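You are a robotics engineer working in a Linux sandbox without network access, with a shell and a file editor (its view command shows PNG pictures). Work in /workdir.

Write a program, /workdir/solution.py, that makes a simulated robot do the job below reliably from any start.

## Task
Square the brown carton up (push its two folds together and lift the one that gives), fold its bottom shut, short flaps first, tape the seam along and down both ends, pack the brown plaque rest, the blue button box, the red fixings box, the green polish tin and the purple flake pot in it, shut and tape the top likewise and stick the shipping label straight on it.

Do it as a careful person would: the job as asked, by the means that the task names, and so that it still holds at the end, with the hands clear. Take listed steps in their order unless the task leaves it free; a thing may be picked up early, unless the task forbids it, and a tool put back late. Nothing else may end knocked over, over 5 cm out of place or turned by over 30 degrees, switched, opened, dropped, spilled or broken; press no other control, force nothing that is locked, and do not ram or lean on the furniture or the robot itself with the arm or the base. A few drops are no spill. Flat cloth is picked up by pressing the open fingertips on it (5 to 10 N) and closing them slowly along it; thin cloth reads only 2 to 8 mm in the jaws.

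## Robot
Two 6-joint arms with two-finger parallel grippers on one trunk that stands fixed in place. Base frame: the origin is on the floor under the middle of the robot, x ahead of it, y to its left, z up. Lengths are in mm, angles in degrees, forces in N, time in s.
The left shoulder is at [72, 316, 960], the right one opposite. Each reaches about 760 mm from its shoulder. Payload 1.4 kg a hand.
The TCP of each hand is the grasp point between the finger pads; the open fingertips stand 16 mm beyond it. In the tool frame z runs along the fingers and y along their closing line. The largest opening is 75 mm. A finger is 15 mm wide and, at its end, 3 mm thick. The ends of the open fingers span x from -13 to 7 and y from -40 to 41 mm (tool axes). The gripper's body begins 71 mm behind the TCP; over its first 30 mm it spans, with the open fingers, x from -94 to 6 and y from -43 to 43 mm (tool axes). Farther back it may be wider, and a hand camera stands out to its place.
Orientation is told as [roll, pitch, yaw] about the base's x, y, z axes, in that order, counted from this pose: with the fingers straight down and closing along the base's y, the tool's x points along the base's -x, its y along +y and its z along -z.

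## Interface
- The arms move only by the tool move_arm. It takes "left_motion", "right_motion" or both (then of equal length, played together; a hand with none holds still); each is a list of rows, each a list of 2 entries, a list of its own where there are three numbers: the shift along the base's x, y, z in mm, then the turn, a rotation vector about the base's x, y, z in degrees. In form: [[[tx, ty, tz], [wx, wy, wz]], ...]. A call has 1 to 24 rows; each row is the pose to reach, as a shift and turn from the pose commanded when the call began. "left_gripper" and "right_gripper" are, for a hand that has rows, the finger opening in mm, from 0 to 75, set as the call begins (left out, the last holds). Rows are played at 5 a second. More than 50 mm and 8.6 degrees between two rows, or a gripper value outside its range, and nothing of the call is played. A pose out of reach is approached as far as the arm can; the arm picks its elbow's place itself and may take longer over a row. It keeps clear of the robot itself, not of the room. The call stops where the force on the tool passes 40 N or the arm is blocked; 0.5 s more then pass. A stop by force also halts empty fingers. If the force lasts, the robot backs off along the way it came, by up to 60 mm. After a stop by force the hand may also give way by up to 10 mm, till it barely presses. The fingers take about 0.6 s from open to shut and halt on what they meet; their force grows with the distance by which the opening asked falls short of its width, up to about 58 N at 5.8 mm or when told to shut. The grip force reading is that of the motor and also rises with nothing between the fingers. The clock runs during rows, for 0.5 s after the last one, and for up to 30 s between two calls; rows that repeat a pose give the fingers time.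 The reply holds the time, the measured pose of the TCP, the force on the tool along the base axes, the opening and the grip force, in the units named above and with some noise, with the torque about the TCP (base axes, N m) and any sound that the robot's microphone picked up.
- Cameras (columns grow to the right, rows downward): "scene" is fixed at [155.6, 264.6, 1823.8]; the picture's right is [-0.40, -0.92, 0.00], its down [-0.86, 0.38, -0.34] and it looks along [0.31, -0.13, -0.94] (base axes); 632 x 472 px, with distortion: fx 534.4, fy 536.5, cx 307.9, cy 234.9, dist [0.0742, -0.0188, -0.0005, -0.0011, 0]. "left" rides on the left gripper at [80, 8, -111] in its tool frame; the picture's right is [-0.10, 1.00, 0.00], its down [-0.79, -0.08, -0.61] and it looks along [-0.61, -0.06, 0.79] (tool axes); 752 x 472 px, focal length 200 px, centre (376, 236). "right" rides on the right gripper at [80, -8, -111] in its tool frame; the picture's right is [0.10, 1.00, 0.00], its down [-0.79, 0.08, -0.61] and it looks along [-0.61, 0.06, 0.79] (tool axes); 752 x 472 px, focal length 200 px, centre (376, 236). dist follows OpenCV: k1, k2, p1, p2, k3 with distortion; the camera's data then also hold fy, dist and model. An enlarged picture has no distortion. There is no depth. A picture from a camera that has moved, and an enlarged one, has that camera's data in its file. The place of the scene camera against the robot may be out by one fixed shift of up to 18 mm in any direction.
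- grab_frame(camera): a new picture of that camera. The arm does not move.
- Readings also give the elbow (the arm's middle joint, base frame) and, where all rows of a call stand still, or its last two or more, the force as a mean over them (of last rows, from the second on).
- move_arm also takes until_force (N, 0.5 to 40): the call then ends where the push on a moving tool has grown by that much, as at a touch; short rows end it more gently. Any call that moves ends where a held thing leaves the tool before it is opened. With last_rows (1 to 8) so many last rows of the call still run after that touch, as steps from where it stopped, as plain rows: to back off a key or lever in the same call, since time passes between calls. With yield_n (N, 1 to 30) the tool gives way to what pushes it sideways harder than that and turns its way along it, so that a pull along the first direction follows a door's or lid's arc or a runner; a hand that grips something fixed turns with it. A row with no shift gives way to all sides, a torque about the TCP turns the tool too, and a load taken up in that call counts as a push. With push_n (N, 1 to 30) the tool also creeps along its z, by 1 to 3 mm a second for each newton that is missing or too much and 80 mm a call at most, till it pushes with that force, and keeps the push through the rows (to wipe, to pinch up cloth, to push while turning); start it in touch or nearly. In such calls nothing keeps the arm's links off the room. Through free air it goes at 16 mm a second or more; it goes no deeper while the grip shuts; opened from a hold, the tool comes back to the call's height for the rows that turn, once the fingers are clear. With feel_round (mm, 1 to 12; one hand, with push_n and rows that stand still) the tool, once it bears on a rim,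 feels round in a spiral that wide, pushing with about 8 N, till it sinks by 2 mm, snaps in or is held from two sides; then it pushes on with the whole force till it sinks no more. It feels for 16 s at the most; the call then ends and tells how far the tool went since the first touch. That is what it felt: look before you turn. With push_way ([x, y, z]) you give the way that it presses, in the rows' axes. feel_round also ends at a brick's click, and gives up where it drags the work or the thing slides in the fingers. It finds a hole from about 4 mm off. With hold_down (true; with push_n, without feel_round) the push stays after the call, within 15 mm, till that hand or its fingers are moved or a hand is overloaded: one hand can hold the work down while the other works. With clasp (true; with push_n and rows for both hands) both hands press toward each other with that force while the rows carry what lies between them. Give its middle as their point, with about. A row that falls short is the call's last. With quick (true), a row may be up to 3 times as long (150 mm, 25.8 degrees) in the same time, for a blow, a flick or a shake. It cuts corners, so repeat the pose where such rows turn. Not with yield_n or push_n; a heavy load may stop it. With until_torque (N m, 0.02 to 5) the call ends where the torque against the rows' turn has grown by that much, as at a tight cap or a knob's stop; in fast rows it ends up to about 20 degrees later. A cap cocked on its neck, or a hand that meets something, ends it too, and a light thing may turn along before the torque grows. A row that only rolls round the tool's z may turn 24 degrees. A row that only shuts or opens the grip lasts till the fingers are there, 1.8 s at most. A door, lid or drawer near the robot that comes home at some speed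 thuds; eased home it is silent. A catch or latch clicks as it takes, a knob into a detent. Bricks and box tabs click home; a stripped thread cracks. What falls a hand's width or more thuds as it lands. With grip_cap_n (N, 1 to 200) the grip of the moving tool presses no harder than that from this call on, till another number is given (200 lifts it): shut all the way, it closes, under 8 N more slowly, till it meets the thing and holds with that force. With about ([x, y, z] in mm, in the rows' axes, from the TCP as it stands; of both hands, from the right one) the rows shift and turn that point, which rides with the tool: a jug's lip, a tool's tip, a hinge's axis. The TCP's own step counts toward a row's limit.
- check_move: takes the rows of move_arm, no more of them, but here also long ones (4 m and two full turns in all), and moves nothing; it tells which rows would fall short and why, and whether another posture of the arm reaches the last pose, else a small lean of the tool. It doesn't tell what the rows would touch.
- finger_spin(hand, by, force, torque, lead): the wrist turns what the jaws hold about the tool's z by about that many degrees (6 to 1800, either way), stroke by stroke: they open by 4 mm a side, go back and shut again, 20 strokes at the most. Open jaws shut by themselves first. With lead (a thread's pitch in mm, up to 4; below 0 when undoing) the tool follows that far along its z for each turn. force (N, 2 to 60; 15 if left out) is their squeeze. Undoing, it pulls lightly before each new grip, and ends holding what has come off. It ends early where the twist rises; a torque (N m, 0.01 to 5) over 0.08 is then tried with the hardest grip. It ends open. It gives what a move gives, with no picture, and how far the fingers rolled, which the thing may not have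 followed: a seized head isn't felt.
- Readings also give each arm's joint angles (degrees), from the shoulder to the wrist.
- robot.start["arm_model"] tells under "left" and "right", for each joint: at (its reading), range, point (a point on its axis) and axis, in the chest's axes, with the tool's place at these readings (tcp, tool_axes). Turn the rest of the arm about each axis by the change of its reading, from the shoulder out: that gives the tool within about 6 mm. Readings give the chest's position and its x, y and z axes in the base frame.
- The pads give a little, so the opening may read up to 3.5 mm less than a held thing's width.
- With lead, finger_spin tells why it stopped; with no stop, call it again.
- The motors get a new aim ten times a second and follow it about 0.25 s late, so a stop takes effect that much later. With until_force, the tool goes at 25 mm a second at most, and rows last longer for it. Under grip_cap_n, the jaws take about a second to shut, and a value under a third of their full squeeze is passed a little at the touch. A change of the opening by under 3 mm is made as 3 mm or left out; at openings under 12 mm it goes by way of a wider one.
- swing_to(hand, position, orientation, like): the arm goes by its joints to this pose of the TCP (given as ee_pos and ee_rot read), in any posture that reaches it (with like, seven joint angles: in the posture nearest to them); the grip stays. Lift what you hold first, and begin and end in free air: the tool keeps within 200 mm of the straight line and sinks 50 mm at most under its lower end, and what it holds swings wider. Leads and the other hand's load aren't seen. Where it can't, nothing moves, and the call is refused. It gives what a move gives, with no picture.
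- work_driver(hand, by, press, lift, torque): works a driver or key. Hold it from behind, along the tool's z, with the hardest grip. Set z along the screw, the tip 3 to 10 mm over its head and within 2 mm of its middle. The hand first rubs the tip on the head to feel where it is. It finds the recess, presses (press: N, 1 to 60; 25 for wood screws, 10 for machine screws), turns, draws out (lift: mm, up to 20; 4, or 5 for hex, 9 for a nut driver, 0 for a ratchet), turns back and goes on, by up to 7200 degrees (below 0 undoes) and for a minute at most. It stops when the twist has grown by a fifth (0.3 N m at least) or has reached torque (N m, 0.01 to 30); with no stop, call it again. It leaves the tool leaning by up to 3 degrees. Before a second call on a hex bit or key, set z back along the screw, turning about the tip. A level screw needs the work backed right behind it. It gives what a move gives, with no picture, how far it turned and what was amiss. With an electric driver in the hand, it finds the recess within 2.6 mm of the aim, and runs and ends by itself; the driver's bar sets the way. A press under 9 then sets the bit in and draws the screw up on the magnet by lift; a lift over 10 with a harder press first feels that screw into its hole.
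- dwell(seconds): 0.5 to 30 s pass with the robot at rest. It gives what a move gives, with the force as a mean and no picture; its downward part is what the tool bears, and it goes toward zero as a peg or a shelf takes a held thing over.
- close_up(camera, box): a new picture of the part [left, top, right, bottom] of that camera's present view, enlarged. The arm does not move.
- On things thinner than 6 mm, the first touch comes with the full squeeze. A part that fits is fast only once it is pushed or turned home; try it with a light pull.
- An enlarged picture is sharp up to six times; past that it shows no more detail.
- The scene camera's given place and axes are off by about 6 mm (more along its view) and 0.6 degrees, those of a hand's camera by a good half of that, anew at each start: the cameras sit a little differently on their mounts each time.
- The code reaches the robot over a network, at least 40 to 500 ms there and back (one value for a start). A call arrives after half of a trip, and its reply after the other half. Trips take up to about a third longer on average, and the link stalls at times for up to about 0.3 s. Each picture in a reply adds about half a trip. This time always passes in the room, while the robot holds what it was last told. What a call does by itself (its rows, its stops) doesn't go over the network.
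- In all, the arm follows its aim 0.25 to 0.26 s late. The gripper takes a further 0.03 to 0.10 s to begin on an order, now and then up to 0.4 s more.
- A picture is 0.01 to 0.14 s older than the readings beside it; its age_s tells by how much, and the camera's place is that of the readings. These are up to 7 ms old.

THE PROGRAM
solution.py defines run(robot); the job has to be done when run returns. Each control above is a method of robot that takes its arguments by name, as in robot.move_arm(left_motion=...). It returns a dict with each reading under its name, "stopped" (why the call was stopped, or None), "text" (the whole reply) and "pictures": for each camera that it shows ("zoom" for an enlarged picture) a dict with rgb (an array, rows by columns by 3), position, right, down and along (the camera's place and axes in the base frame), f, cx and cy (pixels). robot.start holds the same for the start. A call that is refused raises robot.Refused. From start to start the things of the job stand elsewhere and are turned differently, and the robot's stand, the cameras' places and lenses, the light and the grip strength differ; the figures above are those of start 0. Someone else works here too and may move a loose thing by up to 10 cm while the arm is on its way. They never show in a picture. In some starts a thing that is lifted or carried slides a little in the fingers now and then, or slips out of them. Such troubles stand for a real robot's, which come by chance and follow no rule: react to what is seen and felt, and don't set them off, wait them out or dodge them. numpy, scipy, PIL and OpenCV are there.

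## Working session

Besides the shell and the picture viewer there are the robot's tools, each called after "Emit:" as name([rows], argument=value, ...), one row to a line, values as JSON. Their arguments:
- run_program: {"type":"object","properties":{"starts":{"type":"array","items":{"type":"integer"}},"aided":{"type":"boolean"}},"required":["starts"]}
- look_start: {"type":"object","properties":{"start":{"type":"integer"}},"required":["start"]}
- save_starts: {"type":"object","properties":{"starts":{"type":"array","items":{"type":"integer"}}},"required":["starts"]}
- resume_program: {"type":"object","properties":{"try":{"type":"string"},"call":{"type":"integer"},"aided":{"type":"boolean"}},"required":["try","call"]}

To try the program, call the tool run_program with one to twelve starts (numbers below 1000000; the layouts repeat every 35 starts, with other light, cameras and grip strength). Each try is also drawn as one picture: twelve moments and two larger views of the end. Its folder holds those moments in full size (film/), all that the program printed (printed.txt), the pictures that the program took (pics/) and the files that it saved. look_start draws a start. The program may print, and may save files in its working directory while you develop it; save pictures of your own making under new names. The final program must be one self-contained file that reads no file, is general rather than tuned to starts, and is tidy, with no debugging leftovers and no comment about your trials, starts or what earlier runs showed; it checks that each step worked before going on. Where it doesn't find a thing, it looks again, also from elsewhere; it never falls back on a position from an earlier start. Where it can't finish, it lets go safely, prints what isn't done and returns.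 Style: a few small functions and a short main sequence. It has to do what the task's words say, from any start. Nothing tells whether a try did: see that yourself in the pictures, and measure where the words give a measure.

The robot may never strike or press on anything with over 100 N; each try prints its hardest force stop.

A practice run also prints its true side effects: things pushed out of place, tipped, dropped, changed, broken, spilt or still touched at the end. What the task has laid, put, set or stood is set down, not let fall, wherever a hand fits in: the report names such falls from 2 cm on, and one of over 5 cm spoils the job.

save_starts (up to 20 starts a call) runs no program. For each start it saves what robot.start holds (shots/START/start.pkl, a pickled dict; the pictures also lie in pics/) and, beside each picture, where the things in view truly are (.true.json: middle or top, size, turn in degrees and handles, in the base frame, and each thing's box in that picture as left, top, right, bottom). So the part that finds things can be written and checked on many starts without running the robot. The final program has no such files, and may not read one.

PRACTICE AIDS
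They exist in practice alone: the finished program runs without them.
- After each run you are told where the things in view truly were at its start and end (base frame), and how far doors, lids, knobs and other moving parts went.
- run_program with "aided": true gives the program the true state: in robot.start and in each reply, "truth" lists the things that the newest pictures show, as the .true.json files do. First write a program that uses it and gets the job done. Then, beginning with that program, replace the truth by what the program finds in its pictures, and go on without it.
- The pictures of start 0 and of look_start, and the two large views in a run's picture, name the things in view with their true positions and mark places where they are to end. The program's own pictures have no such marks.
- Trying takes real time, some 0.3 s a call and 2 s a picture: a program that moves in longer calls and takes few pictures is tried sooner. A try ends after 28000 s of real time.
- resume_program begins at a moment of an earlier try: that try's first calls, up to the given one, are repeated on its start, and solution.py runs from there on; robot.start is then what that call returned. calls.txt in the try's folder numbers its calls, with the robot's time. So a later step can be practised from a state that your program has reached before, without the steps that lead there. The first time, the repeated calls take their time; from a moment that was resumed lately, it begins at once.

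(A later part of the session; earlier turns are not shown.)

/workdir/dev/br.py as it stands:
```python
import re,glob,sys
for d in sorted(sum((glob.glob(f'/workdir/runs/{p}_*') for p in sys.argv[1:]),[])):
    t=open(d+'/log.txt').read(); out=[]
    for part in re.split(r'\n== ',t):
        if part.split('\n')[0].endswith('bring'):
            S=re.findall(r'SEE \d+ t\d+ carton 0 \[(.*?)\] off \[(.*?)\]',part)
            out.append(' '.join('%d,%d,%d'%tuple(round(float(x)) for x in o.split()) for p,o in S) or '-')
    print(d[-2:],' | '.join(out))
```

Emit:
run_program(starts=[80,83,84,85,86,87,88,89,90,91,92,93])

```text
start 80: the program ran to its end; ended at 939 s after 420 calls; force stops 0; side effects: none; picture: runs/091_start80/film.png
truly, at the start (base frame, mm): brown plaque rest middle [594.0, 568.0, 767.0], turned 37.0 degrees; brown carton inside top [418.0, 134.0, 828.0], turned -98.0 degrees; blue button box middle [701.0, 349.0, 769.0], turned 37.0 degrees; red fixings box middle [719.0, 468.0, 770.0], turned 37.0 degrees; green polish tin middle [607.0, 484.0, 766.0], turned 37.0 degrees; purple flake pot middle [633.0, 407.0, 774.0], turned 37.0 degrees; shipping label middle [445.0, -387.0, 830.0], turned -95.0 degrees; label feeder middle [471.0, -390.0, 792.0], turned -95.0 degrees; packing board middle [497.0, -320.0, 747.0], turned -95.0 degrees; red tape gun middle [504.0, -235.0, 784.0], turned -5.0 degrees; brown carton right bottom flap middle [344.0, -62.0, 745.0], turned to -0.0 degrees (shut 90.0, open 0.0); brown carton right wall middle [433.0, -75.0, 745.0], turned to 2.0 degrees (shut 90.0, open 0.0); brown carton back bottom flap middle [345.0, -27.0, 752.0], turned to 0.0 degrees (shut 90.0, open 0.0); brown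 carton back wall middle [438.0, -40.0, 752.0], turned to 178.0 degrees (shut 90.0, open 0.0); brown carton back top flap middle [531.0, -54.0, 752.0], turned to 0.0 degrees (shut 90.0, open 0.0)
truly, at the end (base frame, mm): brown carton middle [478.0, -133.0, 792.0], turned -176.0 degrees; brown carton inside top [471.0, -46.0, 748.0], turned -176.0 degrees; blue button box middle [526.0, -15.0, 761.0], turned -176.0 degrees; red fixings box middle [393.0, -92.0, 762.0], turned -176.0 degrees; purple flake pot middle [447.0, -23.0, 765.0], turned -86.0 degrees; shipping label middle [475.0, -89.0, 845.0], turned -85.0 degrees; brown carton right top flap middle [393.0, -52.0, 839.0], turned to 90.0 degrees (shut 90.0, open 0.0); brown carton front top flap middle [475.0, -90.0, 843.0], turned to 90.2 degrees (shut 90.0, open 0.0); brown carton right wall middle [350.0, -55.0, 792.0], turned to 89.9 degrees (shut 90.0, open 0.0); brown carton back top flap middle [468.0, -3.0, 843.0], turned to 90.2 degrees (shut 90.0, open 0.0); red tape gun middle [500.0, -239.0, 784.0], turned -6.0 degrees; label feeder middle [471.0, -390.0, 792.0], turned -95.0 degrees; brown carton left top flap middle [550.0, -40.0, 839.0], turned to 90.0 degrees (shut 90.0, open 0.0); packing board middle [497.0, -320.0, 747.0], turned -95.0 degrees; brown carton front bottom flap middle [475.0, -90.0, 742.0], turned to 90.0 degrees (shut 90.0, open 0.0); brown carton back wall middle [464.0, 40.0, 792.0], turned to 90.1 degrees (shut 90.0, open 0.0)
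truly, parts that move: brown carton right bottom flap turns from 90 (shut) to 0 (open) degrees: -0 at the start, -0 to 142.4 on the way, 89.7 at the end; brown carton right wall turns from 90 (shut) to 0 (open) degrees: 2 at the start, 2 to 135 on the way, 89.9 at the end; brown carton back bottom flap turns from 90 (shut) to 0 (open) degrees: 0 at the start, -1.5 to 90.3 on the way, 90 at the end; brown carton back wall turns from 90 (shut) to 0 (open) degrees: 178 at the start, 45 to 178 on the way, 90.1 at the end; brown carton back top flap turns from 90 (shut) to 0 (open) degrees: 0 at the start, 0 to 90.3 on the way, 90.2 at the end; brown carton left wall turns from 90 (shut) to 0 (open) degrees: 2 at the start, 2 to 118.8 on the way, 89.9 at the end; brown carton left bottom flap turns from 90 (shut) to 0 (open) degrees: 0 at the start, 0 to 147.5 on the way, 89.7 at the end; brown carton left top flap turns from 90 (shut) to 0 (open) degrees: 0 at the start, -77.7 to 137.2 on the way, 90 at the end

start 83: the program ran to its end; ended at 892 s after 404 calls; force stops 0; side effects: none; picture: runs/091_start83/film.png
truly, at the start (base frame, mm): brown carton middle [386.0, 10.0, 742.0], turned -91.0 degrees; brown plaque rest middle [408.0, 269.0, 767.0], turned 93.0 degrees; brown carton inside top [341.0, 11.0, 828.0], turned -91.0 degrees; blue button box middle [650.0, 236.0, 769.0], turned 93.0 degrees; red fixings box middle [561.0, 317.0, 770.0], turned 93.0 degrees; green polish tin middle [485.0, 233.0, 766.0], turned 93.0 degrees; purple flake pot middle [563.0, 212.0, 774.0], turned 93.0 degrees; shipping label middle [406.0, -495.0, 830.0], turned -89.0 degrees; brown carton back bottom flap middle [288.0, -158.0, 752.0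], turned to 0.0 degrees (shut 90.0, open 0.0); brown carton back wall middle [382.0, -160.0, 752.0], turned to 178.0 degrees (shut 90.0, open 0.0); brown carton right bottom flap middle [291.0, -193.0, 745.0], turned to -0.0 degrees (shut 90.0, open 0.0); brown carton front bottom flap middle [292.0, 12.0, 742.0], turned to 0.0 degrees (shut 90.0, open 0.0); brown carton left bottom flap middle [296.0, 47.0, 749.0], turned to 0.0 degrees (shut 90.0, open 0.0); brown carton left wall middle [386.0, 45.0, 749.0], turned to 2.0 degrees (shut 90.0, open 0.0); brown carton back top flap middle [476.0, -162.0, 752.0], turned to 0.0 degrees (shut 90.0, open 0.0); brown carton front top flap middle [479.0, 8.0, 742.0], turned to 0.0 degrees (shut 90.0, open 0.0)
truly, at the end (base frame, mm): brown carton middle [462.0, -137.0, 792.0], turned -171.0 degrees; brown plaque rest middle [482.0, -85.0, 759.0], turned 11.0 degrees; brown carton inside top [448.0, -51.0, 748.0], turned -171.0 degrees; blue button box middle [501.0, -17.0, 761.0], turned -172.0 degrees; red fixings box middle [380.0, -99.0, 762.0], turned 9.0 degrees; green polish tin middle [367.0, -41.0, 758.0], turned -73.0 degrees; purple flake pot middle [423.0, -33.0, 765.0], turned -63.0 degrees; shipping label middle [451.0, -90.0, 845.0], turned -80.0 degrees; red tape gun middle [447.0, -339.0, 784.0], turned -2.0 degrees; brown carton back top flap middle [441.0, -8.0, 843.0], turned to 90.2 degrees (shut 90.0, open 0.0); label feeder middle [432.0, -495.0, 792.0], turned -89.0 degrees; brown carton front top flap middle [455.0, -94.0, 843.0], turned to 90.2 degrees (shut 90.0, open 0.0); brown carton right top flap middle [371.0, -64.0, 839.0], turned to 90.0 degrees (shut 90.0, open 0.0); brown carton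 back wall middle [434.0, 35.0, 792.0], turned to 90.2 degrees (shut 90.0, open 0.0); packing board middle [451.0, -422.0, 747.0], turned -89.0 degrees; brown carton right wall middle [328.0, -71.0, 792.0], turned to 89.8 degrees (shut 90.0, open 0.0)
truly, parts that move: brown carton back bottom flap turns from 90 (shut) to 0 (open) degrees: 0 at the start, 0 to 90.3 on the way, 90 at the end; brown carton back wall turns from 90 (shut) to 0 (open) degrees: 178 at the start, 45 to 178 on the way, 90.2 at the end; brown carton right bottom flap turns from 90 (shut) to 0 (open) degrees: -0 at the start, -0 to 143.6 on the way, 89.7 at the end; brown carton front bottom flap turns from 90 (shut) to 0 (open) degrees: 0 at the start, 0 to 90.3 on the way, 90 at the end; brown carton left bottom flap turns from 90 (shut) to 0 (open) degrees: 0 at the start, 0 to 144.3 on the way, 89.7 at the end; brown carton left wall turns from 90 (shut) to 0 (open) degrees: 2 at the start, 2 to 135 on the way, 89.8 at the end; brown carton back top flap turns from 90 (shut) to 0 (open) degrees: 0 at the start, -0.1 to 90.3 on the way, 90.2 at the end; brown carton front top flap turns from 90 (shut) to 0 (open) degrees: 0 at the start, -7.6 to 90.3 on the way, 90.2 at the end

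start 84: the program ran to its end; ended at 889 s after 400 calls; force stops 0; side effects: none; picture: runs/091_start84/film.png
truly, at the start (base frame, mm): brown carton middle [377.0, -25.0, 742.0], turned -90.0 degrees; brown plaque rest middle [433.0, 152.0, 767.0], turned 171.0 degrees; brown carton inside top [332.0, -25.0, 828.0], turned -90.0 degrees; blue button box middle [513.0, 383.0, 769.0], turned 171.0 degrees; red fixings box middle [416.0, 311.0, 770.0], turned 171.0 degrees; green polish tin middle [484.0, 220.0, 766.0], turned 171.0 degrees; purple flake pot middle [520.0, 293.0, 774.0], turned 172.0 degrees; shipping label middle [353.0, -535.0, 830.0], turned -94.0 degrees; brown carton back bottom flap middle [283.0, -195.0, 752.0], turned to 0.0 degrees (shut 90.0, open 0.0); brown carton back wall middle [377.0, -195.0, 752.0], turned to 178.0 degrees (shut 90.0, open 0.0); brown carton front bottom flap middle [283.0, -25.0, 742.0], turned to 0.0 degrees (shut 90.0, open 0.0); brown carton left bottom flap middle [287.0, 10.0, 749.0], turned to 0.0 degrees (shut 90.0, open 0.0); brown carton left wall middle [377.0, 10.0, 749.0], turned to 2.0 degrees (shut 90.0, open 0.0); brown carton back top flap middle [471.0, -195.0, 752.0], turned to 0.0 degrees (shut 90.0, open 0.0); brown carton front top flap middle [471.0, -25.0, 742.0], turned to 0.0 degrees (shut 90.0, open 0.0); brown carton left top flap middle [467.0, 10.0, 749.0], turned to 0.0 degrees (shut 90.0, open 0.0)
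truly, at the end (base frame, mm): brown carton middle [488.0, -122.0, 792.0], turned -171.0 degrees; brown plaque rest middle [511.0, -70.0, 759.0], turned 9.0 degrees; brown carton inside top [474.0, -36.0, 748.0], turned -171.0 degrees; green polish tin middle [393.0, -25.0, 758.0], turned 11.0 degrees; purple flake pot middle [447.0, -17.0, 765.0], turned 7.0 degrees; shipping label middle [477.0, -75.0, 845.0], turned -80.0 degrees; red tape gun middle [405.0, -385.0, 784.0], turned -7.0 degrees; brown carton back top flap middle [467.0, 7.0, 843.0], turned to 90.2 degrees (shut 90.0, open 0.0); label feeder middle [379.0, -537.0, 792.0], turned -94.0 degrees; brown carton right top flap middle [396.0, -48.0, 839.0], turned to 90.0 degrees (shut 90.0, open 0.0); brown carton back wall middle [460.0, 50.0, 792.0], turned to 90.2 degrees (shut 90.0, open 0.0); packing board middle [403.0, -466.0, 747.0], turned -94.0 degrees; order board middle [463.0, 281.0, 747.0], turned 172.0 degrees; brown carton right wall middle [353.0, -55.0, 792.0], turned to 89.8 degrees (shut 90.0, open 0.0); brown carton front top flap middle [481.0, -79.0, 843.0], turned to 90.2 degrees (shut 90.0, open 0.0); brown carton left top flap middle [551.0, -24.0, 839.0], turned to 90.0 degrees (shut 90.0, open 0.0)
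truly, parts that move: brown carton back bottom flap turns from 90 (shut) to 0 (open) degrees: 0 at the start, 0 to 90.3 on the way, 90 at the end; brown carton back wall turns from 90 (shut) to 0 (open) degrees: 178 at the start, 45 to 178 on the way, 90.2 at the end; brown carton front bottom flap turns from 90 (shut) to 0 (open) degrees: 0 at the start, 0 to 90.3 on the way, 90 at the end; brown carton left bottom flap turns from 90 (shut) to 0 (open) degrees: 0 at the start, 0 to 143.9 on the way, 89.7 at the end; brown carton left wall turns from 90 (shut) to 0 (open) degrees: 2 at the start, 2 to 135 on the way, 89.8 at the end; brown carton back top flap turns from 90 (shut) to 0 (open) degrees: 0 at the start, -0.3 to 90.3 on the way, 90.2 at the end; brown carton front top flap turns from 90 (shut) to 0 (open) degrees: 0 at the start, -2.8 to 90.3 on the way, 90.2 at the end; brown carton left top flap turns from 90 (shut) to 0 (open) degrees: 0 at the start, -69.8 to 137.2 on the way, 90 at the end

start 85: the program ran to its end; ended at 980 s after 402 calls; force stops 0; side effects: none; picture: runs/091_start85/film.png
truly, at the start (base frame, mm): brown carton middle [314.0, 56.0, 742.0], turned -90.0 degrees; brown plaque rest middle [645.0, 355.0, 767.0], turned -86.0 degrees; brown carton inside top [270.0, 56.0, 828.0], turned -90.0 degrees; blue button box middle [403.0, 382.0, 769.0], turned -86.0 degrees; red fixings box middle [494.0, 303.0, 770.0], turned -86.0 degrees; green polish tin middle [567.0, 389.0, 766.0], turned -86.0 degrees; purple flake pot middle [489.0, 408.0, 774.0], turned -86.0 degrees; shipping label middle [294.0, -481.0, 830.0], turned -89.0 degrees; brown carton back wall middle [313.0, -114.0, 752.0],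 turned to 178.0 degrees (shut 90.0, open 0.0); brown carton back bottom flap middle [220.0, -114.0, 752.0], turned to 0.0 degrees (shut 90.0, open 0.0); brown carton front bottom flap middle [221.0, 56.0, 742.0], turned to 0.0 degrees (shut 90.0, open 0.0); brown carton left wall middle [315.0, 91.0, 749.0], turned to 2.0 degrees (shut 90.0, open 0.0); brown carton left bottom flap middle [225.0, 91.0, 749.0], turned to 0.0 degrees (shut 90.0, open 0.0); brown carton back top flap middle [407.0, -115.0, 752.0], turned to 0.0 degrees (shut 90.0, open 0.0); brown carton front top flap middle [408.0, 55.0, 742.0], turned to 0.0 degrees (shut 90.0, open 0.0); brown carton left top flap middle [405.0, 90.0, 749.0], turned to 0.0 degrees (shut 90.0, open 0.0)
truly, at the end (base frame, mm): brown carton middle [460.0, -129.0, 792.0], turned -168.0 degrees; brown plaque rest middle [480.0, -77.0, 759.0], turned -168.0 degrees; brown carton inside top [442.0, -44.0, 748.0], turned -168.0 degrees; red fixings box middle [378.0, -97.0, 762.0], turned -168.0 degrees; shipping label middle [443.0, -82.0, 845.0], turned -77.0 degrees; red tape gun middle [337.0, -325.0, 784.0], turned -1.0 degrees; brown carton right top flap middle [365.0, -60.0, 839.0], turned to 90.0 degrees (shut 90.0, open 0.0); brown carton front top flap middle [451.0, -87.0, 843.0], turned to 90.2 degrees (shut 90.0, open 0.0); label feeder middle [320.0, -480.0, 792.0], turned -89.0 degrees; brown carton right wall middle [322.0, -69.0, 792.0], turned to 89.9 degrees (shut 90.0, open 0.0); packing board middle [337.0, -408.0, 747.0], turned -89.0 degrees; brown carton back top flap middle [432.0, -1.0, 843.0], turned to 90.2 degrees (shut 90.0, open 0.0); brown carton back wall middle [423.0, 41.0, 792.0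], turned to 90.1 degrees (shut 90.0, open 0.0); brown carton left top flap middle [518.0, -27.0, 839.0], turned to 90.0 degrees (shut 90.0, open 0.0); order board middle [515.0, 355.0, 747.0], turned -86.0 degrees; brown carton front bottom flap middle [451.0, -87.0, 742.0], turned to 90.0 degrees (shut 90.0, open 0.0)
truly, parts that move: brown carton back wall turns from 90 (shut) to 0 (open) degrees: 178 at the start, 45 to 178 on the way, 90.1 at the end; brown carton back bottom flap turns from 90 (shut) to 0 (open) degrees: 0 at the start, 0 to 90.3 on the way, 90 at the end; brown carton front bottom flap turns from 90 (shut) to 0 (open) degrees: 0 at the start, 0 to 90.3 on the way, 90 at the end; brown carton left wall turns from 90 (shut) to 0 (open) degrees: 2 at the start, 2 to 135 on the way, 89.9 at the end; brown carton left bottom flap turns from 90 (shut) to 0 (open) degrees: 0 at the start, 0 to 144.7 on the way, 89.7 at the end; brown carton back top flap turns from 90 (shut) to 0 (open) degrees: 0 at the start, -0.8 to 90.3 on the way, 90.2 at the end; brown carton front top flap turns from 90 (shut) to 0 (open) degrees: 0 at the start, -6 to 90.3 on the way, 90.2 at the end; brown carton left top flap turns from 90 (shut) to 0 (open) degrees: 0 at the start, -72.6 to 137.2 on the way, 90 at the end

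start 86: the program ran to its end; ended at 853 s after 390 calls; force stops 0; side effects: none; picture: runs/091_start86/film.png
truly, at the start (base frame, mm): brown carton middle [420.0, 75.0, 742.0], turned -94.0 degrees; brown plaque rest middle [467.0, 515.0, 767.0], turned 34.0 degrees; brown carton inside top [375.0, 78.0, 828.0], turned -94.0 degrees; blue button box middle [564.0, 291.0, 769.0], turned 34.0 degrees; red fixings box middle [587.0, 409.0, 770.0], turned 34.0 degrees; green polish tin middle [476.0, 431.0, 766.0], turned 34.0 degrees; purple flake pot middle [498.0, 353.0, 774.0], turned 34.0 degrees; shipping label middle [344.0, -437.0, 830.0], turned -91.0 degrees; brown carton back bottom flap middle [313.0, -87.0, 752.0], turned to 0.0 degrees (shut 90.0, open 0.0); brown carton front bottom flap middle [326.0, 82.0, 742.0], turned to 0.0 degrees (shut 90.0, open 0.0); brown carton left bottom flap middle [333.0, 117.0, 749.0], turned to 0.0 degrees (shut 90.0, open 0.0); brown carton back wall middle [407.0, -95.0, 752.0], turned to 178.0 degrees (shut 90.0, open 0.0); brown carton left wall middle [423.0, 110.0, 749.0], turned to 2.0 degrees (shut 90.0, open 0.0); brown carton back top flap middle [500.0, -102.0, 752.0], turned to 0.0 degrees (shut 90.0, open 0.0); brown carton front top flap middle [513.0, 68.0, 742.0], turned to 0.0 degrees (shut 90.0, open 0.0); brown carton left top flap middle [512.0, 103.0, 749.0], turned to 0.0 degrees (shut 90.0, open 0.0)
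truly, at the end (base frame, mm): brown carton middle [453.0, -135.0, 792.0], turned -171.0 degrees; brown carton inside top [440.0, -49.0, 748.0], turned -171.0 degrees; blue button box middle [496.0, -14.0, 761.0], turned -171.0 degrees; shipping label middle [446.0, -88.0, 845.0], turned -80.0 degrees; red tape gun middle [385.0, -280.0, 784.0], turned -3.0 degrees; brown carton right top flap middle [362.0, -61.0, 839.0], turned to 90.0 degrees (shut 90.0, open 0.0); brown carton front top flap middle [447.0, -92.0, 843.0], turned to 90.2 degrees (shut 90.0, open 0.0); label feeder middle [370.0, -437.0, 792.0], turned -91.0 degrees; brown carton right wall middle [319.0, -68.0, 792.0], turned to 89.8 degrees (shut 90.0, open 0.0); packing board middle [390.0, -365.0, 747.0], turned -91.0 degrees; brown carton back top flap middle [433.0, -6.0, 843.0], turned to 90.2 degrees (shut 90.0, open 0.0); brown carton back wall middle [426.0, 37.0, 792.0], turned to 90.2 degrees (shut 90.0, open 0.0); brown carton left top flap middle [518.0, -37.0, 839.0], turned to 90.0 degrees (shut 90.0, open 0.0); order board middle [531.0, 402.0, 747.0], turned 34.0 degrees; brown carton front bottom flap middle [447.0, -92.0, 742.0], turned to 90.0 degrees (shut 90.0, open 0.0)
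truly, parts that move: brown carton back bottom flap turns from 90 (shut) to 0 (open) degrees: 0 at the start, 0 to 90.3 on the way, 90 at the end; brown carton front bottom flap turns from 90 (shut) to 0 (open) degrees: 0 at the start, 0 to 90.3 on the way, 90 at the end; brown carton left bottom flap turns from 90 (shut) to 0 (open) degrees: 0 at the start, 0 to 144.8 on the way, 89.7 at the end; brown carton back wall turns from 90 (shut) to 0 (open) degrees: 178 at the start, 45 to 178 on the way, 90.2 at the end; brown carton left wall turns from 90 (shut) to 0 (open) degrees: 2 at the start, 2 to 119.2 on the way, 89.8 at the end; brown carton back top flap turns from 90 (shut) to 0 (open) degrees: 0 at the start, -0.4 to 90.3 on the way, 90.2 at the end; brown carton front top flap turns from 90 (shut) to 0 (open) degrees: 0 at the start, -6.7 to 90.3 on the way, 90.2 at the end; brown carton left top flap turns from 90 (shut) to 0 (open) degrees: 0 at the start, -76.1 to 137.2 on the way, 90 at the end

start 87: the program ran to its end; ended at 994 s after 410 calls; force stops 0; side effects: none; picture: runs/091_start87/film.png
truly, at the start (base frame, mm): brown plaque rest middle [453.0, 349.0, 767.0], turned 97.0 degrees; brown carton inside top [489.0, 95.0, 828.0], turned -94.0 degrees; blue button box middle [696.0, 335.0, 769.0], turned 97.0 degrees; red fixings box middle [601.0, 409.0, 770.0], turned 97.0 degrees; green polish tin middle [532.0, 319.0, 766.0], turned 97.0 degrees; purple flake pot middle [612.0, 304.0, 774.0], turned 97.0 degrees; shipping label middle [449.0, -466.0, 830.0], turned -93.0 degrees; brown carton back bottom flap middle [429.0, -71.0, 752.0], turned to 0.0 degrees (shut 90.0, open 0.0); brown carton right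 bottom flap middle [430.0, -106.0, 745.0], turned to -0.0 degrees (shut 90.0, open 0.0); brown carton front bottom flap middle [440.0, 98.0, 742.0], turned to 0.0 degrees (shut 90.0, open 0.0); brown carton left bottom flap middle [446.0, 133.0, 749.0], turned to 0.0 degrees (shut 90.0, open 0.0); brown carton back wall middle [522.0, -77.0, 752.0], turned to 178.0 degrees (shut 90.0, open 0.0); brown carton right wall middle [520.0, -112.0, 745.0], turned to 2.0 degrees (shut 90.0, open 0.0); brown carton left wall middle [536.0, 127.0, 749.0], turned to 2.0 degrees (shut 90.0, open 0.0); brown carton back top flap middle [616.0, -83.0, 752.0], turned to 0.0 degrees (shut 90.0, open 0.0); brown carton right top flap middle [610.0, -118.0, 745.0], turned to -0.0 degrees (shut 90.0, open 0.0)
truly, at the end (base frame, mm): brown carton middle [468.0, -132.0, 792.0], turned -169.0 degrees; brown carton inside top [452.0, -47.0, 748.0], turned -169.0 degrees; blue button box middle [507.0, -9.0, 761.0], turned -171.0 degrees; green polish tin middle [371.0, -35.0, 758.0], turned -75.0 degrees; purple flake pot middle [425.0, -33.0, 765.0], turned -10.0 degrees; shipping label middle [456.0, -84.0, 845.0], turned -78.0 degrees; brown carton right top flap middle [374.0, -61.0, 839.0], turned to 90.0 degrees (shut 90.0, open 0.0); brown carton front top flap middle [460.0, -90.0, 843.0], turned to 90.3 degrees (shut 90.0, open 0.0); brown carton right wall middle [332.0, -70.0, 792.0], turned to 89.9 degrees (shut 90.0, open 0.0); red tape gun middle [505.0, -312.0, 784.0], turned -5.0 degrees; brown carton back top flap middle [443.0, -4.0, 843.0], turned to 90.1 degrees (shut 90.0, open 0.0); label feeder middle [475.0, -468.0, 792.0], turned -93.0 degrees; brown carton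 back wall middle [435.0, 39.0, 792.0], turned to 90.1 degrees (shut 90.0, open 0.0); brown carton left top flap middle [529.0, -32.0, 839.0], turned to 90.0 degrees (shut 90.0, open 0.0); packing board middle [498.0, -397.0, 747.0], turned -93.0 degrees; brown carton front bottom flap middle [460.0, -90.0, 742.0], turned to 90.0 degrees (shut 90.0, open 0.0)
truly, parts that move: brown carton back bottom flap turns from 90 (shut) to 0 (open) degrees: 0 at the start, 0 to 90.3 on the way, 90 at the end; brown carton right bottom flap turns from 90 (shut) to 0 (open) degrees: -0 at the start, -0 to 144.1 on the way, 89.7 at the end; brown carton front bottom flap turns from 90 (shut) to 0 (open) degrees: 0 at the start, 0 to 90.3 on the way, 90 at the end; brown carton left bottom flap turns from 90 (shut) to 0 (open) degrees: 0 at the start, 0 to 143.7 on the way, 89.7 at the end; brown carton back wall turns from 90 (shut) to 0 (open) degrees: 178 at the start, 45 to 178 on the way, 90.1 at the end; brown carton right wall turns from 90 (shut) to 0 (open) degrees: 2 at the start, 2 to 135 on the way, 89.9 at the end; brown carton left wall turns from 90 (shut) to 0 (open) degrees: 2 at the start, 2 to 119.6 on the way, 89.9 at the end; brown carton back top flap turns from 90 (shut) to 0 (open) degrees: 0 at the start, -0.7 to 90.3 on the way, 90.1 at the end

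start 88: the program ran to its end; ended at 835 s after 390 calls; force stops 0; side effects: none; picture: runs/091_start88/film.png
truly, at the start (base frame, mm): brown carton middle [441.0, 124.0, 742.0], turned -103.0 degrees; brown plaque rest middle [525.0, 314.0, 767.0], turned -174.0 degrees; brown carton inside top [398.0, 134.0, 828.0], turned -103.0 degrees; blue button box middle [544.0, 557.0, 769.0], turned -174.0 degrees; red fixings box middle [468.0, 463.0, 770.0], turned -174.0 degrees; green polish tin middle [557.0, 393.0, 766.0], turned -174.0 degrees; purple flake pot middle [573.0, 472.0, 774.0], turned -174.0 degrees; shipping label middle [402.0, -403.0, 830.0], turned -93.0 degrees; brown carton back bottom flap middle [312.0, -21.0, 752.0], turned to 0.0 degrees (shut 90.0, open 0.0); brown carton right bottom flap middle [308.0, -56.0, 745.0], turned to -0.0 degrees (shut 90.0, open 0.0); brown carton back wall middle [404.0, -42.0, 752.0], turned to 178.0 degrees (shut 90.0, open 0.0); brown carton front bottom flap middle [350.0, 144.0, 742.0], turned to 0.0 degrees (shut 90.0, open 0.0); brown carton left bottom flap middle [361.0, 178.0, 749.0], turned to 0.0 degrees (shut 90.0, open 0.0); brown carton back top flap middle [495.0, -63.0, 752.0], turned to 0.0 degrees (shut 90.0, open 0.0); brown carton left wall middle [449.0, 158.0, 749.0], turned to 2.0 degrees (shut 90.0, open 0.0); brown carton front top flap middle [533.0, 103.0, 742.0], turned to 0.0 degrees (shut 90.0, open 0.0)
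truly, at the end (base frame, mm): brown carton middle [476.0, -129.0, 792.0], turned -170.0 degrees; brown plaque rest middle [492.0, -76.0, 759.0], turned 12.0 degrees; brown carton inside top [461.0, -43.0, 748.0], turned -170.0 degrees; shipping label middle [464.0, -83.0, 845.0], turned -79.0 degrees; brown carton right top flap middle [383.0, -57.0, 839.0], turned to 90.0 degrees (shut 90.0, open 0.0); brown carton front top flap middle [468.0, -86.0, 843.0], turned to 90.2 degrees (shut 90.0, open 0.0); red tape gun middle [449.0, -251.0, 784.0], turned -6.0 degrees; brown carton right wall middle [341.0, -64.0, 792.0], turned to 89.9 degrees (shut 90.0, open 0.0); label feeder middle [428.0, -405.0, 792.0], turned -93.0 degrees; brown carton back top flap middle [453.0, 0.0, 843.0], turned to 90.2 degrees (shut 90.0, open 0.0); packing board middle [450.0, -334.0, 747.0], turned -93.0 degrees; brown carton left top flap middle [538.0, -29.0, 839.0], turned to 90.0 degrees (shut 90.0, open 0.0); brown carton front bottom flap middle [468.0, -86.0, 742.0], turned to 90.0 degrees (shut 90.0, open 0.0); brown carton back wall middle [445.0, 42.0, 792.0], turned to 90.1 degrees (shut 90.0, open 0.0); order board middle [521.0, 445.0, 747.0], turned -174.0 degrees
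truly, parts that move: brown carton back bottom flap turns from 90 (shut) to 0 (open) degrees: 0 at the start, 0 to 90.3 on the way, 90 at the end; brown carton right bottom flap turns from 90 (shut) to 0 (open) degrees: -0 at the start, -0 to 142.6 on the way, 89.7 at the end; brown carton back wall turns from 90 (shut) to 0 (open) degrees: 178 at the start, 45 to 178 on the way, 90.1 at the end; brown carton front bottom flap turns from 90 (shut) to 0 (open) degrees: 0 at the start, 0 to 90.3 on the way, 90 at the end; brown carton left bottom flap turns from 90 (shut) to 0 (open) degrees: 0 at the start, 0 to 144.3 on the way, 89.7 at the end; brown carton back top flap turns from 90 (shut) to 0 (open) degrees: 0 at the start, -0.7 to 90.3 on the way, 90.2 at the end; brown carton left wall turns from 90 (shut) to 0 (open) degrees: 2 at the start, 2 to 119.7 on the way, 89.9 at the end; brown carton front top flap turns from 90 (shut) to 0 (open) degrees: 0 at the start, -7.4 to 90.3 on the way, 90.2 at the end

start 89: the program ran to its end; ended at 972 s after 447 calls; force stops 0; side effects: none; picture: runs/091_start89/film.png
truly, at the start (base frame, mm): brown carton middle [344.0, 11.0, 742.0], turned -81.0 degrees; brown plaque rest middle [364.0, 461.0, 767.0], turned 33.0 degrees; brown carton inside top [300.0, 4.0, 828.0], turned -81.0 degrees; blue button box middle [458.0, 236.0, 769.0], turned 33.0 degrees; red fixings box middle [483.0, 353.0, 770.0], turned 33.0 degrees; green polish tin middle [372.0, 377.0, 766.0], turned 33.0 degrees; purple flake pot middle [393.0, 298.0, 774.0], turned 33.0 degrees; shipping label middle [355.0, -525.0, 830.0], turned -88.0 degrees; brown carton front bottom flap middle [252.0, -3.0, 742.0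], turned to 0.0 degrees (shut 90.0, open 0.0); brown carton back bottom flap middle [277.0, -171.0, 752.0], turned to 0.0 degrees (shut 90.0, open 0.0); brown carton left bottom flap middle [250.0, 32.0, 749.0], turned to 0.0 degrees (shut 90.0, open 0.0); brown carton back wall middle [370.0, -157.0, 752.0], turned to 178.0 degrees (shut 90.0, open 0.0); brown carton left wall middle [339.0, 46.0, 749.0], turned to 2.0 degrees (shut 90.0, open 0.0); brown carton front top flap middle [437.0, 25.0, 742.0], turned to 0.0 degrees (shut 90.0, open 0.0); brown carton left top flap middle [428.0, 59.0, 749.0], turned to 0.0 degrees (shut 90.0, open 0.0); brown carton back top flap middle [463.0, -143.0, 752.0], turned to 0.0 degrees (shut 90.0, open 0.0)
truly, at the end (base frame, mm): brown carton middle [481.0, -110.0, 792.0], turned -167.0 degrees; brown carton inside top [461.0, -25.0, 748.0], turned -167.0 degrees; blue button box middle [516.0, 15.0, 761.0], turned -167.0 degrees; shipping label middle [467.0, -62.0, 845.0], turned -77.0 degrees; red tape gun middle [392.0, -379.0, 784.0], turned -2.0 degrees; brown carton back top flap middle [451.0, 17.0, 843.0], turned to 90.1 degrees (shut 90.0, open 0.0); label feeder middle [381.0, -524.0, 792.0], turned -88.0 degrees; brown carton back wall middle [441.0, 59.0, 792.0], turned to 90.3 degrees (shut 90.0, open 0.0); brown carton right top flap middle [385.0, -43.0, 839.0], turned to 90.0 degrees (shut 90.0, open 0.0); packing board middle [398.0, -452.0, 747.0], turned -88.0 degrees; brown carton front top flap middle [471.0, -68.0, 843.0], turned to 90.3 degrees (shut 90.0, open 0.0); order board middle [427.0, 347.0, 747.0], turned 33.0 degrees; brown carton left top flap middle [538.0, -8.0, 839.0], turned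 to 90.0 degrees (shut 90.0, open 0.0); brown carton right wall middle [342.0, -53.0, 792.0], turned to 89.7 degrees (shut 90.0, open 0.0)
truly, parts that move: brown carton front bottom flap turns from 90 (shut) to 0 (open) degrees: 0 at the start, -1.5 to 90.3 on the way, 90 at the end; brown carton back bottom flap turns from 90 (shut) to 0 (open) degrees: 0 at the start, -1.4 to 90.3 on the way, 90 at the end; brown carton left bottom flap turns from 90 (shut) to 0 (open) degrees: 0 at the start, 0 to 142.1 on the way, 89.7 at the end; brown carton back wall turns from 90 (shut) to 0 (open) degrees: 178 at the start, 45 to 178 on the way, 90.3 at the end; brown carton left wall turns from 90 (shut) to 0 (open) degrees: 2 at the start, 2 to 117.3 on the way, 89.7 at the end; brown carton front top flap turns from 90 (shut) to 0 (open) degrees: 0 at the start, -3.8 to 90.3 on the way, 90.3 at the end; brown carton left top flap turns from 90 (shut) to 0 (open) degrees: 0 at the start, -72.1 to 137.2 on the way, 90 at the end; brown carton back top flap turns from 90 (shut) to 0 (open) degrees: 0 at the start, -0.3 to 90.3 on the way, 90.1 at the end

start 90: the program ran to its end; ended at 903 s after 391 calls; force stops 0; side effects: none; picture: runs/091_start90/film.png
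truly, at the start (base frame, mm): brown carton middle [439.0, 52.0, 742.0], turned -110.0 degrees; brown plaque rest middle [614.0, 378.0, 767.0], turned -75.0 degrees; brown carton inside top [397.0, 67.0, 828.0], turned -110.0 degrees; blue button box middle [371.0, 358.0, 769.0], turned -75.0 degrees; red fixings box middle [476.0, 299.0, 770.0], turned -75.0 degrees; green polish tin middle [532.0, 397.0, 766.0], turned -75.0 degrees; purple flake pot middle [451.0, 401.0, 774.0], turned -75.0 degrees; shipping label middle [405.0, -478.0, 830.0], turned -94.0 degrees; label feeder middle [431.0, -479.0, 792.0], turned -94.0 degrees; packing board middle [455.0, -409.0, 747.0], turned -94.0 degrees; red tape gun middle [459.0, -324.0, 784.0], turned -4.0 degrees; brown carton right wall middle [369.0, -141.0, 745.0], turned to 2.0 degrees (shut 90.0, open 0.0); brown carton right top flap middle [453.0, -172.0, 745.0], turned to -0.0 degrees (shut 90.0, open 0.0); brown carton right bottom flap middle [284.0, -110.0, 745.0], turned to -0.0 degrees (shut 90.0, open 0.0); brown carton back wall middle [381.0, -108.0, 752.0], turned to 178.0 degrees (shut 90.0, open 0.0); brown carton back top flap middle [469.0, -140.0, 752.0], turned to 0.0 degrees (shut 90.0, open 0.0)
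truly, at the end (base frame, mm): brown carton middle [470.0, -128.0, 792.0], turned -167.0 degrees; brown plaque rest middle [488.0, -71.0, 759.0], turned 12.0 degrees; brown carton inside top [451.0, -43.0, 748.0], turned -167.0 degrees; red fixings box middle [385.0, -95.0, 762.0], turned -168.0 degrees; shipping label middle [456.0, -84.0, 845.0], turned -79.0 degrees; brown carton right top flap middle [374.0, -60.0, 839.0], turned to 90.0 degrees (shut 90.0, open 0.0); brown carton front top flap middle [461.0, -86.0, 843.0], turned to 90.2 degrees (shut 90.0, open 0.0); red tape gun middle [463.0, -326.0, 784.0], turned -5.0 degrees; brown carton right wall middle [332.0, -70.0, 792.0], turned to 89.7 degrees (shut 90.0, open 0.0); label feeder middle [431.0, -479.0, 792.0], turned -94.0 degrees; brown carton back top flap middle [441.0, -1.0, 843.0], turned to 90.2 degrees (shut 90.0, open 0.0); packing board middle [455.0, -409.0, 747.0], turned -94.0 degrees; order board middle [486.0, 354.0, 747.0], turned -75.0 degrees; brown carton back wall middle [432.0, 42.0, 792.0], turned to 90.3 degrees (shut 90.0, open 0.0); brown carton left top flap middle [528.0, -26.0, 839.0], turned to 90.0 degrees (shut 90.0, open 0.0); brown carton front bottom flap middle [461.0, -86.0, 742.0], turned to 90.0 degrees (shut 90.0, open 0.0)
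truly, parts that move: brown carton right wall turns from 90 (shut) to 0 (open) degrees: 2 at the start, 2 to 135 on the way, 89.7 at the end; brown carton right top flap turns from 90 (shut) to 0 (open) degrees: -0 at the start, -73.3 to 135.2 on the way, 90 at the end; brown carton right bottom flap turns from 90 (shut) to 0 (open) degrees: -0 at the start, -0 to 144.5 on the way, 89.7 at the end; brown carton back wall turns from 90 (shut) to 0 (open) degrees: 178 at the start, 45 to 178 on the way, 90.3 at the end; brown carton back top flap turns from 90 (shut) to 0 (open) degrees: 0 at the start, -0.1 to 90.3 on the way, 90.2 at the end; brown carton left bottom flap turns from 90 (shut) to 0 (open) degrees: 0 at the start, 0 to 143.4 on the way, 89.7 at the end; brown carton left wall turns from 90 (shut) to 0 (open) degrees: 2 at the start, 2 to 117.8 on the way, 89.7 at the end; brown carton front bottom flap turns from 90 (shut) to 0 (open) degrees: 0 at the start, 0 to 90.3 on the way, 90 at the end

start 91: the program ran to its end; ended at 866 s after 409 calls; force stops 0; side effects: none; picture: runs/091_start91/film.png
truly, at the start (base frame, mm): brown carton middle [406.0, 117.0, 742.0], turned -80.0 degrees; brown plaque rest middle [446.0, 360.0, 767.0], turned 128.0 degrees; brown carton inside top [362.0, 109.0, 828.0], turned -80.0 degrees; blue button box middle [663.0, 472.0, 769.0], turned 128.0 degrees; red fixings box middle [544.0, 487.0, 770.0], turned 128.0 degrees; green polish tin middle [530.0, 374.0, 766.0], turned 128.0 degrees; purple flake pot middle [606.0, 402.0, 774.0], turned 128.0 degrees; shipping label middle [395.0, -423.0, 830.0], turned -94.0 degrees; brown carton back bottom flap middle [345.0, -67.0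, 752.0], turned to 0.0 degrees (shut 90.0, open 0.0); brown carton front bottom flap middle [314.0, 100.0, 742.0], turned to 0.0 degrees (shut 90.0, open 0.0); brown carton back wall middle [437.0, -50.0, 752.0], turned to 178.0 degrees (shut 90.0, open 0.0); brown carton left bottom flap middle [311.0, 135.0, 749.0], turned to 0.0 degrees (shut 90.0, open 0.0); brown carton left wall middle [400.0, 152.0, 749.0], turned to 2.0 degrees (shut 90.0, open 0.0); brown carton back top flap middle [529.0, -33.0, 752.0], turned to 0.0 degrees (shut 90.0, open 0.0); red tape gun middle [449.0, -269.0, 784.0], turned -4.0 degrees; brown carton left top flap middle [488.0, 168.0, 749.0], turned to 0.0 degrees (shut 90.0, open 0.0)
truly, at the end (base frame, mm): brown carton middle [483.0, -114.0, 792.0], turned -166.0 degrees; brown carton inside top [462.0, -30.0, 748.0], turned -166.0 degrees; shipping label middle [473.0, -67.0, 845.0], turned -76.0 degrees; brown carton right top flap middle [385.0, -49.0, 839.0], turned to 90.0 degrees (shut 90.0, open 0.0); red tape gun middle [445.0, -274.0, 784.0], turned -6.0 degrees; brown carton front top flap middle [472.0, -72.0, 843.0], turned to 90.3 degrees (shut 90.0, open 0.0); label feeder middle [421.0, -424.0, 792.0], turned -94.0 degrees; brown carton right wall middle [343.0, -59.0, 792.0], turned to 89.8 degrees (shut 90.0, open 0.0); packing board middle [445.0, -354.0, 747.0], turned -94.0 degrees; brown carton back top flap middle [451.0, 12.0, 843.0], turned to 90.2 degrees (shut 90.0, open 0.0); brown carton back wall middle [441.0, 54.0, 792.0], turned to 90.2 degrees (shut 90.0, open 0.0); brown carton left top flap middle [538.0, -11.0, 839.0], turned to 90.0 degrees (shut 90.0, open 0.0); brown carton front bottom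 flap middle [472.0, -72.0, 742.0], turned to 90.0 degrees (shut 90.0, open 0.0)
truly, parts that move: brown carton back bottom flap turns from 90 (shut) to 0 (open) degrees: 0 at the start, 0 to 90.3 on the way, 90 at the end; brown carton front bottom flap turns from 90 (shut) to 0 (open) degrees: 0 at the start, 0 to 90.3 on the way, 90 at the end; brown carton back wall turns from 90 (shut) to 0 (open) degrees: 178 at the start, 45 to 178 on the way, 90.2 at the end; brown carton left bottom flap turns from 90 (shut) to 0 (open) degrees: 0 at the start, 0 to 142.3 on the way, 89.7 at the end; brown carton left wall turns from 90 (shut) to 0 (open) degrees: 2 at the start, 2 to 116.2 on the way, 89.8 at the end; brown carton back top flap turns from 90 (shut) to 0 (open) degrees: 0 at the start, -1.2 to 90.3 on the way, 90.2 at the end; brown carton left top flap turns from 90 (shut) to 0 (open) degrees: 0 at the start, -72.9 to 137.2 on the way, 90 at the end; brown carton front top flap turns from 90 (shut) to 0 (open) degrees: 0 at the start, -2.2 to 90.3 on the way, 90.3 at the end

start 92: the program ran to its end; ended at 946 s after 390 calls; force stops 0; side effects: none; picture: runs/091_start92/film.png
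truly, at the start (base frame, mm): brown carton middle [479.0, 104.0, 742.0], turned -84.0 degrees; brown plaque rest middle [563.0, 353.0, 767.0], turned -121.0 degrees; brown carton inside top [435.0, 100.0, 828.0], turned -84.0 degrees; blue button box middle [380.0, 514.0, 769.0], turned -121.0 degrees; red fixings box middle [409.0, 398.0, 770.0], turned -121.0 degrees; green polish tin middle [519.0, 425.0, 766.0], turned -121.0 degrees; purple flake pot middle [465.0, 486.0, 774.0], turned -121.0 degrees; shipping label middle [396.0, -412.0, 830.0], turned -93.0 degrees; brown carton back bottom flap middle [403.0, -74.0, 752.0], turned to 0.0 degrees (shut 90.0, open 0.0); brown carton front bottom flap middle [386.0, 95.0, 742.0], turned to 0.0 degrees (shut 90.0, open 0.0); brown carton left bottom flap middle [386.0, 130.0, 749.0], turned to 0.0 degrees (shut 90.0, open 0.0); brown carton back wall middle [497.0, -65.0, 752.0], turned to 178.0 degrees (shut 90.0, open 0.0); brown carton left wall middle [476.0, 139.0, 749.0], turned to 2.0 degrees (shut 90.0, open 0.0); order board middle [456.0, 428.0, 747.0], turned -121.0 degrees; red tape gun middle [449.0, -257.0, 784.0], turned -3.0 degrees; brown carton back top flap middle [590.0, -55.0, 752.0], turned to 0.0 degrees (shut 90.0, open 0.0)
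truly, at the end (base frame, mm): brown carton middle [478.0, -135.0, 792.0], turned -167.0 degrees; brown plaque rest middle [495.0, -85.0, 759.0], turned 13.0 degrees; brown carton inside top [459.0, -51.0, 748.0], turned -167.0 degrees; shipping label middle [468.0, -88.0, 845.0], turned -76.0 degrees; brown carton right top flap middle [382.0, -68.0, 839.0], turned to 90.0 degrees (shut 90.0, open 0.0); brown carton front top flap middle [468.0, -93.0, 843.0], turned to 90.2 degrees (shut 90.0, open 0.0); red tape gun middle [445.0, -262.0, 784.0], turned -6.0 degrees; brown carton right wall middle [340.0, -77.0, 792.0], turned to 89.9 degrees (shut 90.0, open 0.0); label feeder middle [422.0, -413.0, 792.0], turned -94.0 degrees; brown carton back top flap middle [449.0, -8.0, 843.0], turned to 90.1 degrees (shut 90.0, open 0.0); packing board middle [445.0, -342.0, 747.0], turned -93.0 degrees; brown carton left top flap middle [535.0, -33.0, 839.0], turned to 90.0 degrees (shut 90.0, open 0.0); order board middle [456.0, 428.0, 747.0], turned -121.0 degrees; brown carton front bottom flap middle [468.0, -93.0, 742.0], turned to 90.0 degrees (shut 90.0, open 0.0); brown carton back wall middle [440.0, 34.0, 792.0], turned to 90.1 degrees (shut 90.0, open 0.0)
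truly, parts that move: brown carton back bottom flap turns from 90 (shut) to 0 (open) degrees: 0 at the start, 0 to 90.4 on the way, 90 at the end; brown carton front bottom flap turns from 90 (shut) to 0 (open) degrees: 0 at the start, 0 to 90.4 on the way, 90 at the end; brown carton left bottom flap turns from 90 (shut) to 0 (open) degrees: 0 at the start, 0 to 144.4 on the way, 89.7 at the end; brown carton back wall turns from 90 (shut) to 0 (open) degrees: 178 at the start, 45 to 178 on the way, 90.1 at the end; brown carton left wall turns from 90 (shut) to 0 (open) degrees: 2 at the start, 2 to 119.5 on the way, 89.9 at the end; brown carton back top flap turns from 90 (shut) to 0 (open) degrees: 0 at the start, -0.5 to 90.3 on the way, 90.1 at the end; brown carton left top flap turns from 90 (shut) to 0 (open) degrees: 0 at the start, -78 to 137.2 on the way, 90 at the end; brown carton front top flap turns from 90 (shut) to 0 (open) degrees: 0 at the start, -6.3 to 90.3 on the way, 90.2 at the end

start 93: the program ran to its end; ended at 836 s after 394 calls; force stops 1, the hardest at 40 N; side effects: none; picture: runs/091_start93/film.png
truly, at the start (base frame, mm): brown carton middle [477.0, 75.0, 742.0], turned -90.0 degrees; brown plaque rest middle [495.0, 509.0, 767.0], turned 38.0 degrees; brown carton inside top [432.0, 75.0, 828.0], turned -90.0 degrees; blue button box middle [607.0, 291.0, 769.0], turned 38.0 degrees; red fixings box middle [622.0, 411.0, 770.0], turned 38.0 degrees; green polish tin middle [509.0, 425.0, 766.0], turned 38.0 degrees; purple flake pot middle [537.0, 349.0, 774.0], turned 38.0 degrees; shipping label middle [445.0, -436.0, 830.0], turned -91.0 degrees; label feeder middle [471.0, -436.0, 792.0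], turned -91.0 degrees; packing board middle [491.0, -364.0, 747.0], turned -91.0 degrees; red tape gun middle [491.0, -279.0, 784.0], turned -1.0 degrees; brown carton right bottom flap middle [387.0, -130.0, 745.0], turned to -0.0 degrees (shut 90.0, open 0.0); brown carton back bottom flap middle [383.0, -95.0, 752.0], turned to 0.0 degrees (shut 90.0, open 0.0); brown carton back wall middle [477.0, -95.0, 752.0], turned to 178.0 degrees (shut 90.0, open 0.0); order board middle [567.0, 400.0, 747.0], turned 38.0 degrees
truly, at the end (base frame, mm): brown carton middle [463.0, -142.0, 792.0], turned -169.0 degrees; brown carton inside top [446.0, -57.0, 748.0], turned -169.0 degrees; blue button box middle [497.0, -19.0, 761.0], turned -170.0 degrees; shipping label middle [454.0, -96.0, 846.0], turned -79.0 degrees; brown carton right top flap middle [369.0, -72.0, 839.0], turned to 90.0 degrees (shut 90.0, open 0.0); brown carton front top flap middle [454.0, -100.0, 843.0], turned to 90.3 degrees (shut 90.0, open 0.0); brown carton right wall middle [326.0, -81.0, 792.0], turned to 89.8 degrees (shut 90.0, open 0.0); red tape gun middle [491.0, -281.0, 784.0], turned -3.0 degrees; brown carton back top flap middle [437.0, -14.0, 843.0], turned to 90.2 degrees (shut 90.0, open 0.0); label feeder middle [472.0, -436.0, 792.0], turned -91.0 degrees; brown carton left top flap middle [523.0, -42.0, 839.0], turned to 90.0 degrees (shut 90.0, open 0.0); packing board middle [492.0, -364.0, 747.0], turned -91.0 degrees; brown carton back wall middle [429.0, 28.0, 792.0], turned to 90.2 degrees (shut 90.0, open 0.0); brown carton front bottom flap middle [454.0, -100.0, 742.0], turned to 90.0 degrees (shut 90.0, open 0.0)
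truly, parts that move: brown carton right bottom flap turns from 90 (shut) to 0 (open) degrees: -0 at the start, -0 to 143.9 on the way, 89.7 at the end; brown carton back bottom flap turns from 90 (shut) to 0 (open) degrees: 0 at the start, 0 to 90.3 on the way, 90 at the end; brown carton back wall turns from 90 (shut) to 0 (open) degrees: 178 at the start, 45 to 178 on the way, 90.2 at the end; brown carton left wall turns from 90 (shut) to 0 (open) degrees: 2 at the start, 2 to 119.1 on the way, 89.8 at the end; brown carton left top flap turns from 90 (shut) to 0 (open) degrees: 0 at the start, -75.6 to 137.2 on the way, 90 at the end; brown carton left bottom flap turns from 90 (shut) to 0 (open) degrees: 0 at the start, 0 to 146.7 on the way, 89.7 at the end; brown carton right wall turns from 90 (shut) to 0 (open) degrees: 2 at the start, 2 to 135 on the way, 89.8 at the end; brown carton front bottom flap turns from 90 (shut) to 0 (open) degrees: 0 at the start, 0 to 90.3 on the way, 90 at the end
```

```bash
cd /workdir; ./L 'EXC|Giving|Backing|labelled|leant|thud|INSIDE.*False|TAPED.*False|STILL.*False' | cut -c1-200; ./T | grep -v -e '- - r r - r - r rS - - -' -e '- - rS r - r - r rS - - -'; python dev/br.py 091
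```

```text
## 091_start80
  NOTE 268 ['the left forearm leant on something, up to 5 N']
  NOTE 269 ['the left forearm leant on something, up to 6 N']
  STILL 280 False
The carton is packed, taped and labelled.
## 091_start83
  STILL 249 False
The carton is packed, taped and labelled.
## 091_start84
The carton is packed, taped and labelled.
## 091_start85
Backing off: stopped in row 6 (left hand): the held thing left the tool; the commanded pose is now the measured one
  INSIDE 206 False
The carton is packed, taped and labelled.
## 091_start86
The carton is packed, taped and labelled.
## 091_start87
Backing off: stopped in row 6 (left hand): the held thing left the tool; the commanded pose is now the measured one
  INSIDE 245 False
The carton is packed, taped and labelled.
## 091_start88
The carton is packed, taped and labelled.
## 091_start89
  STILL 230 False
  TAPED 377 False
The carton is packed, taped and labelled.
## 091_start90
The carton is packed, taped and labelled.
## 091_start91
The carton is packed, taped and labelled.
## 091_start92
The carton is packed, taped and labelled.
## 091_start93
Backing off: stopped in row 2 (right hand): the force on the tool passed its limit at 40 N (the readings are from after the stop); the commanded pose is now the measured one
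The carton is packed, taped and labelled.
01:18:58
86 123: - - r r r r - r rS - - - | 155  90 [435.1 -49.4 -80.1] 0.84 
80 5,5,3 3,-5,-1 | -6,1,7 -3,0,3 | 3,3,-2 12,-3,-10 7,0,2 | 7,4,2 | - | -15,5,10 6,2,6 8,0,0
83 5,-1,0 | 2,-2,0 4,0,2 | 1,-1,-2 1,-2,1 | 7,-3,1 | - | -3,-2,1 3,-4,1
84 6,1,2 | -1,-5,1 7,1,2 | 5,4,-3 3,0,1 | 4,2,1 | - | -6,2,3 5,0,1
85 - | 2,-3,0 -3,1,2 | -2,-2,0 -1,2,2 | - | - | -3,2,1 1,1,5
86 7,0,0 | 0,-2,1 -1,-1,3 | 2,0,-1 0,1,1 | 5,4,0 | - | -4,0,1 -1,-1,3
87 - | 2,-3,0 2,-2,4 | -1,-1,-1 2,0,2 | - | - | -2,3,0 -2,-1,4
88 8,2,0 | 3,-2,0 1,2,5 | -2,-2,-1 1,-1,-1 | 8,4,2 | - | -1,-2,1 3,-2,4
89 2,0,2 | 1,-4,0 -1,1,1 | 4,7,-3 1,-2,1 | 4,3,2 | 9,1,2 | 3,1,6 9,1,5 | -
90 - | 2,-1,1 -1,-1,4 | 3,0,-2 -1,3,3 5,0,-1 | - | - | -3,0,3 1,-1,4
91 3,3,2 | 2,-4,1 2,1,5 | 2,6,-1 -1,2,-2 | 6,5,2 | - | -4,-1,3 -1,1,5
92 4,-1,1 | 1,1,1 0,-1,4 | 2,1,-2 2,1,-2 | 7,-1,1 | - | 1,0,1 1,0,4
93 5,1,1 | -1,-1,1 -1,1,5 | 2,2,-2 1,2,-1 | 6,4,2 | - | -2,1,3 1,-1,5
```

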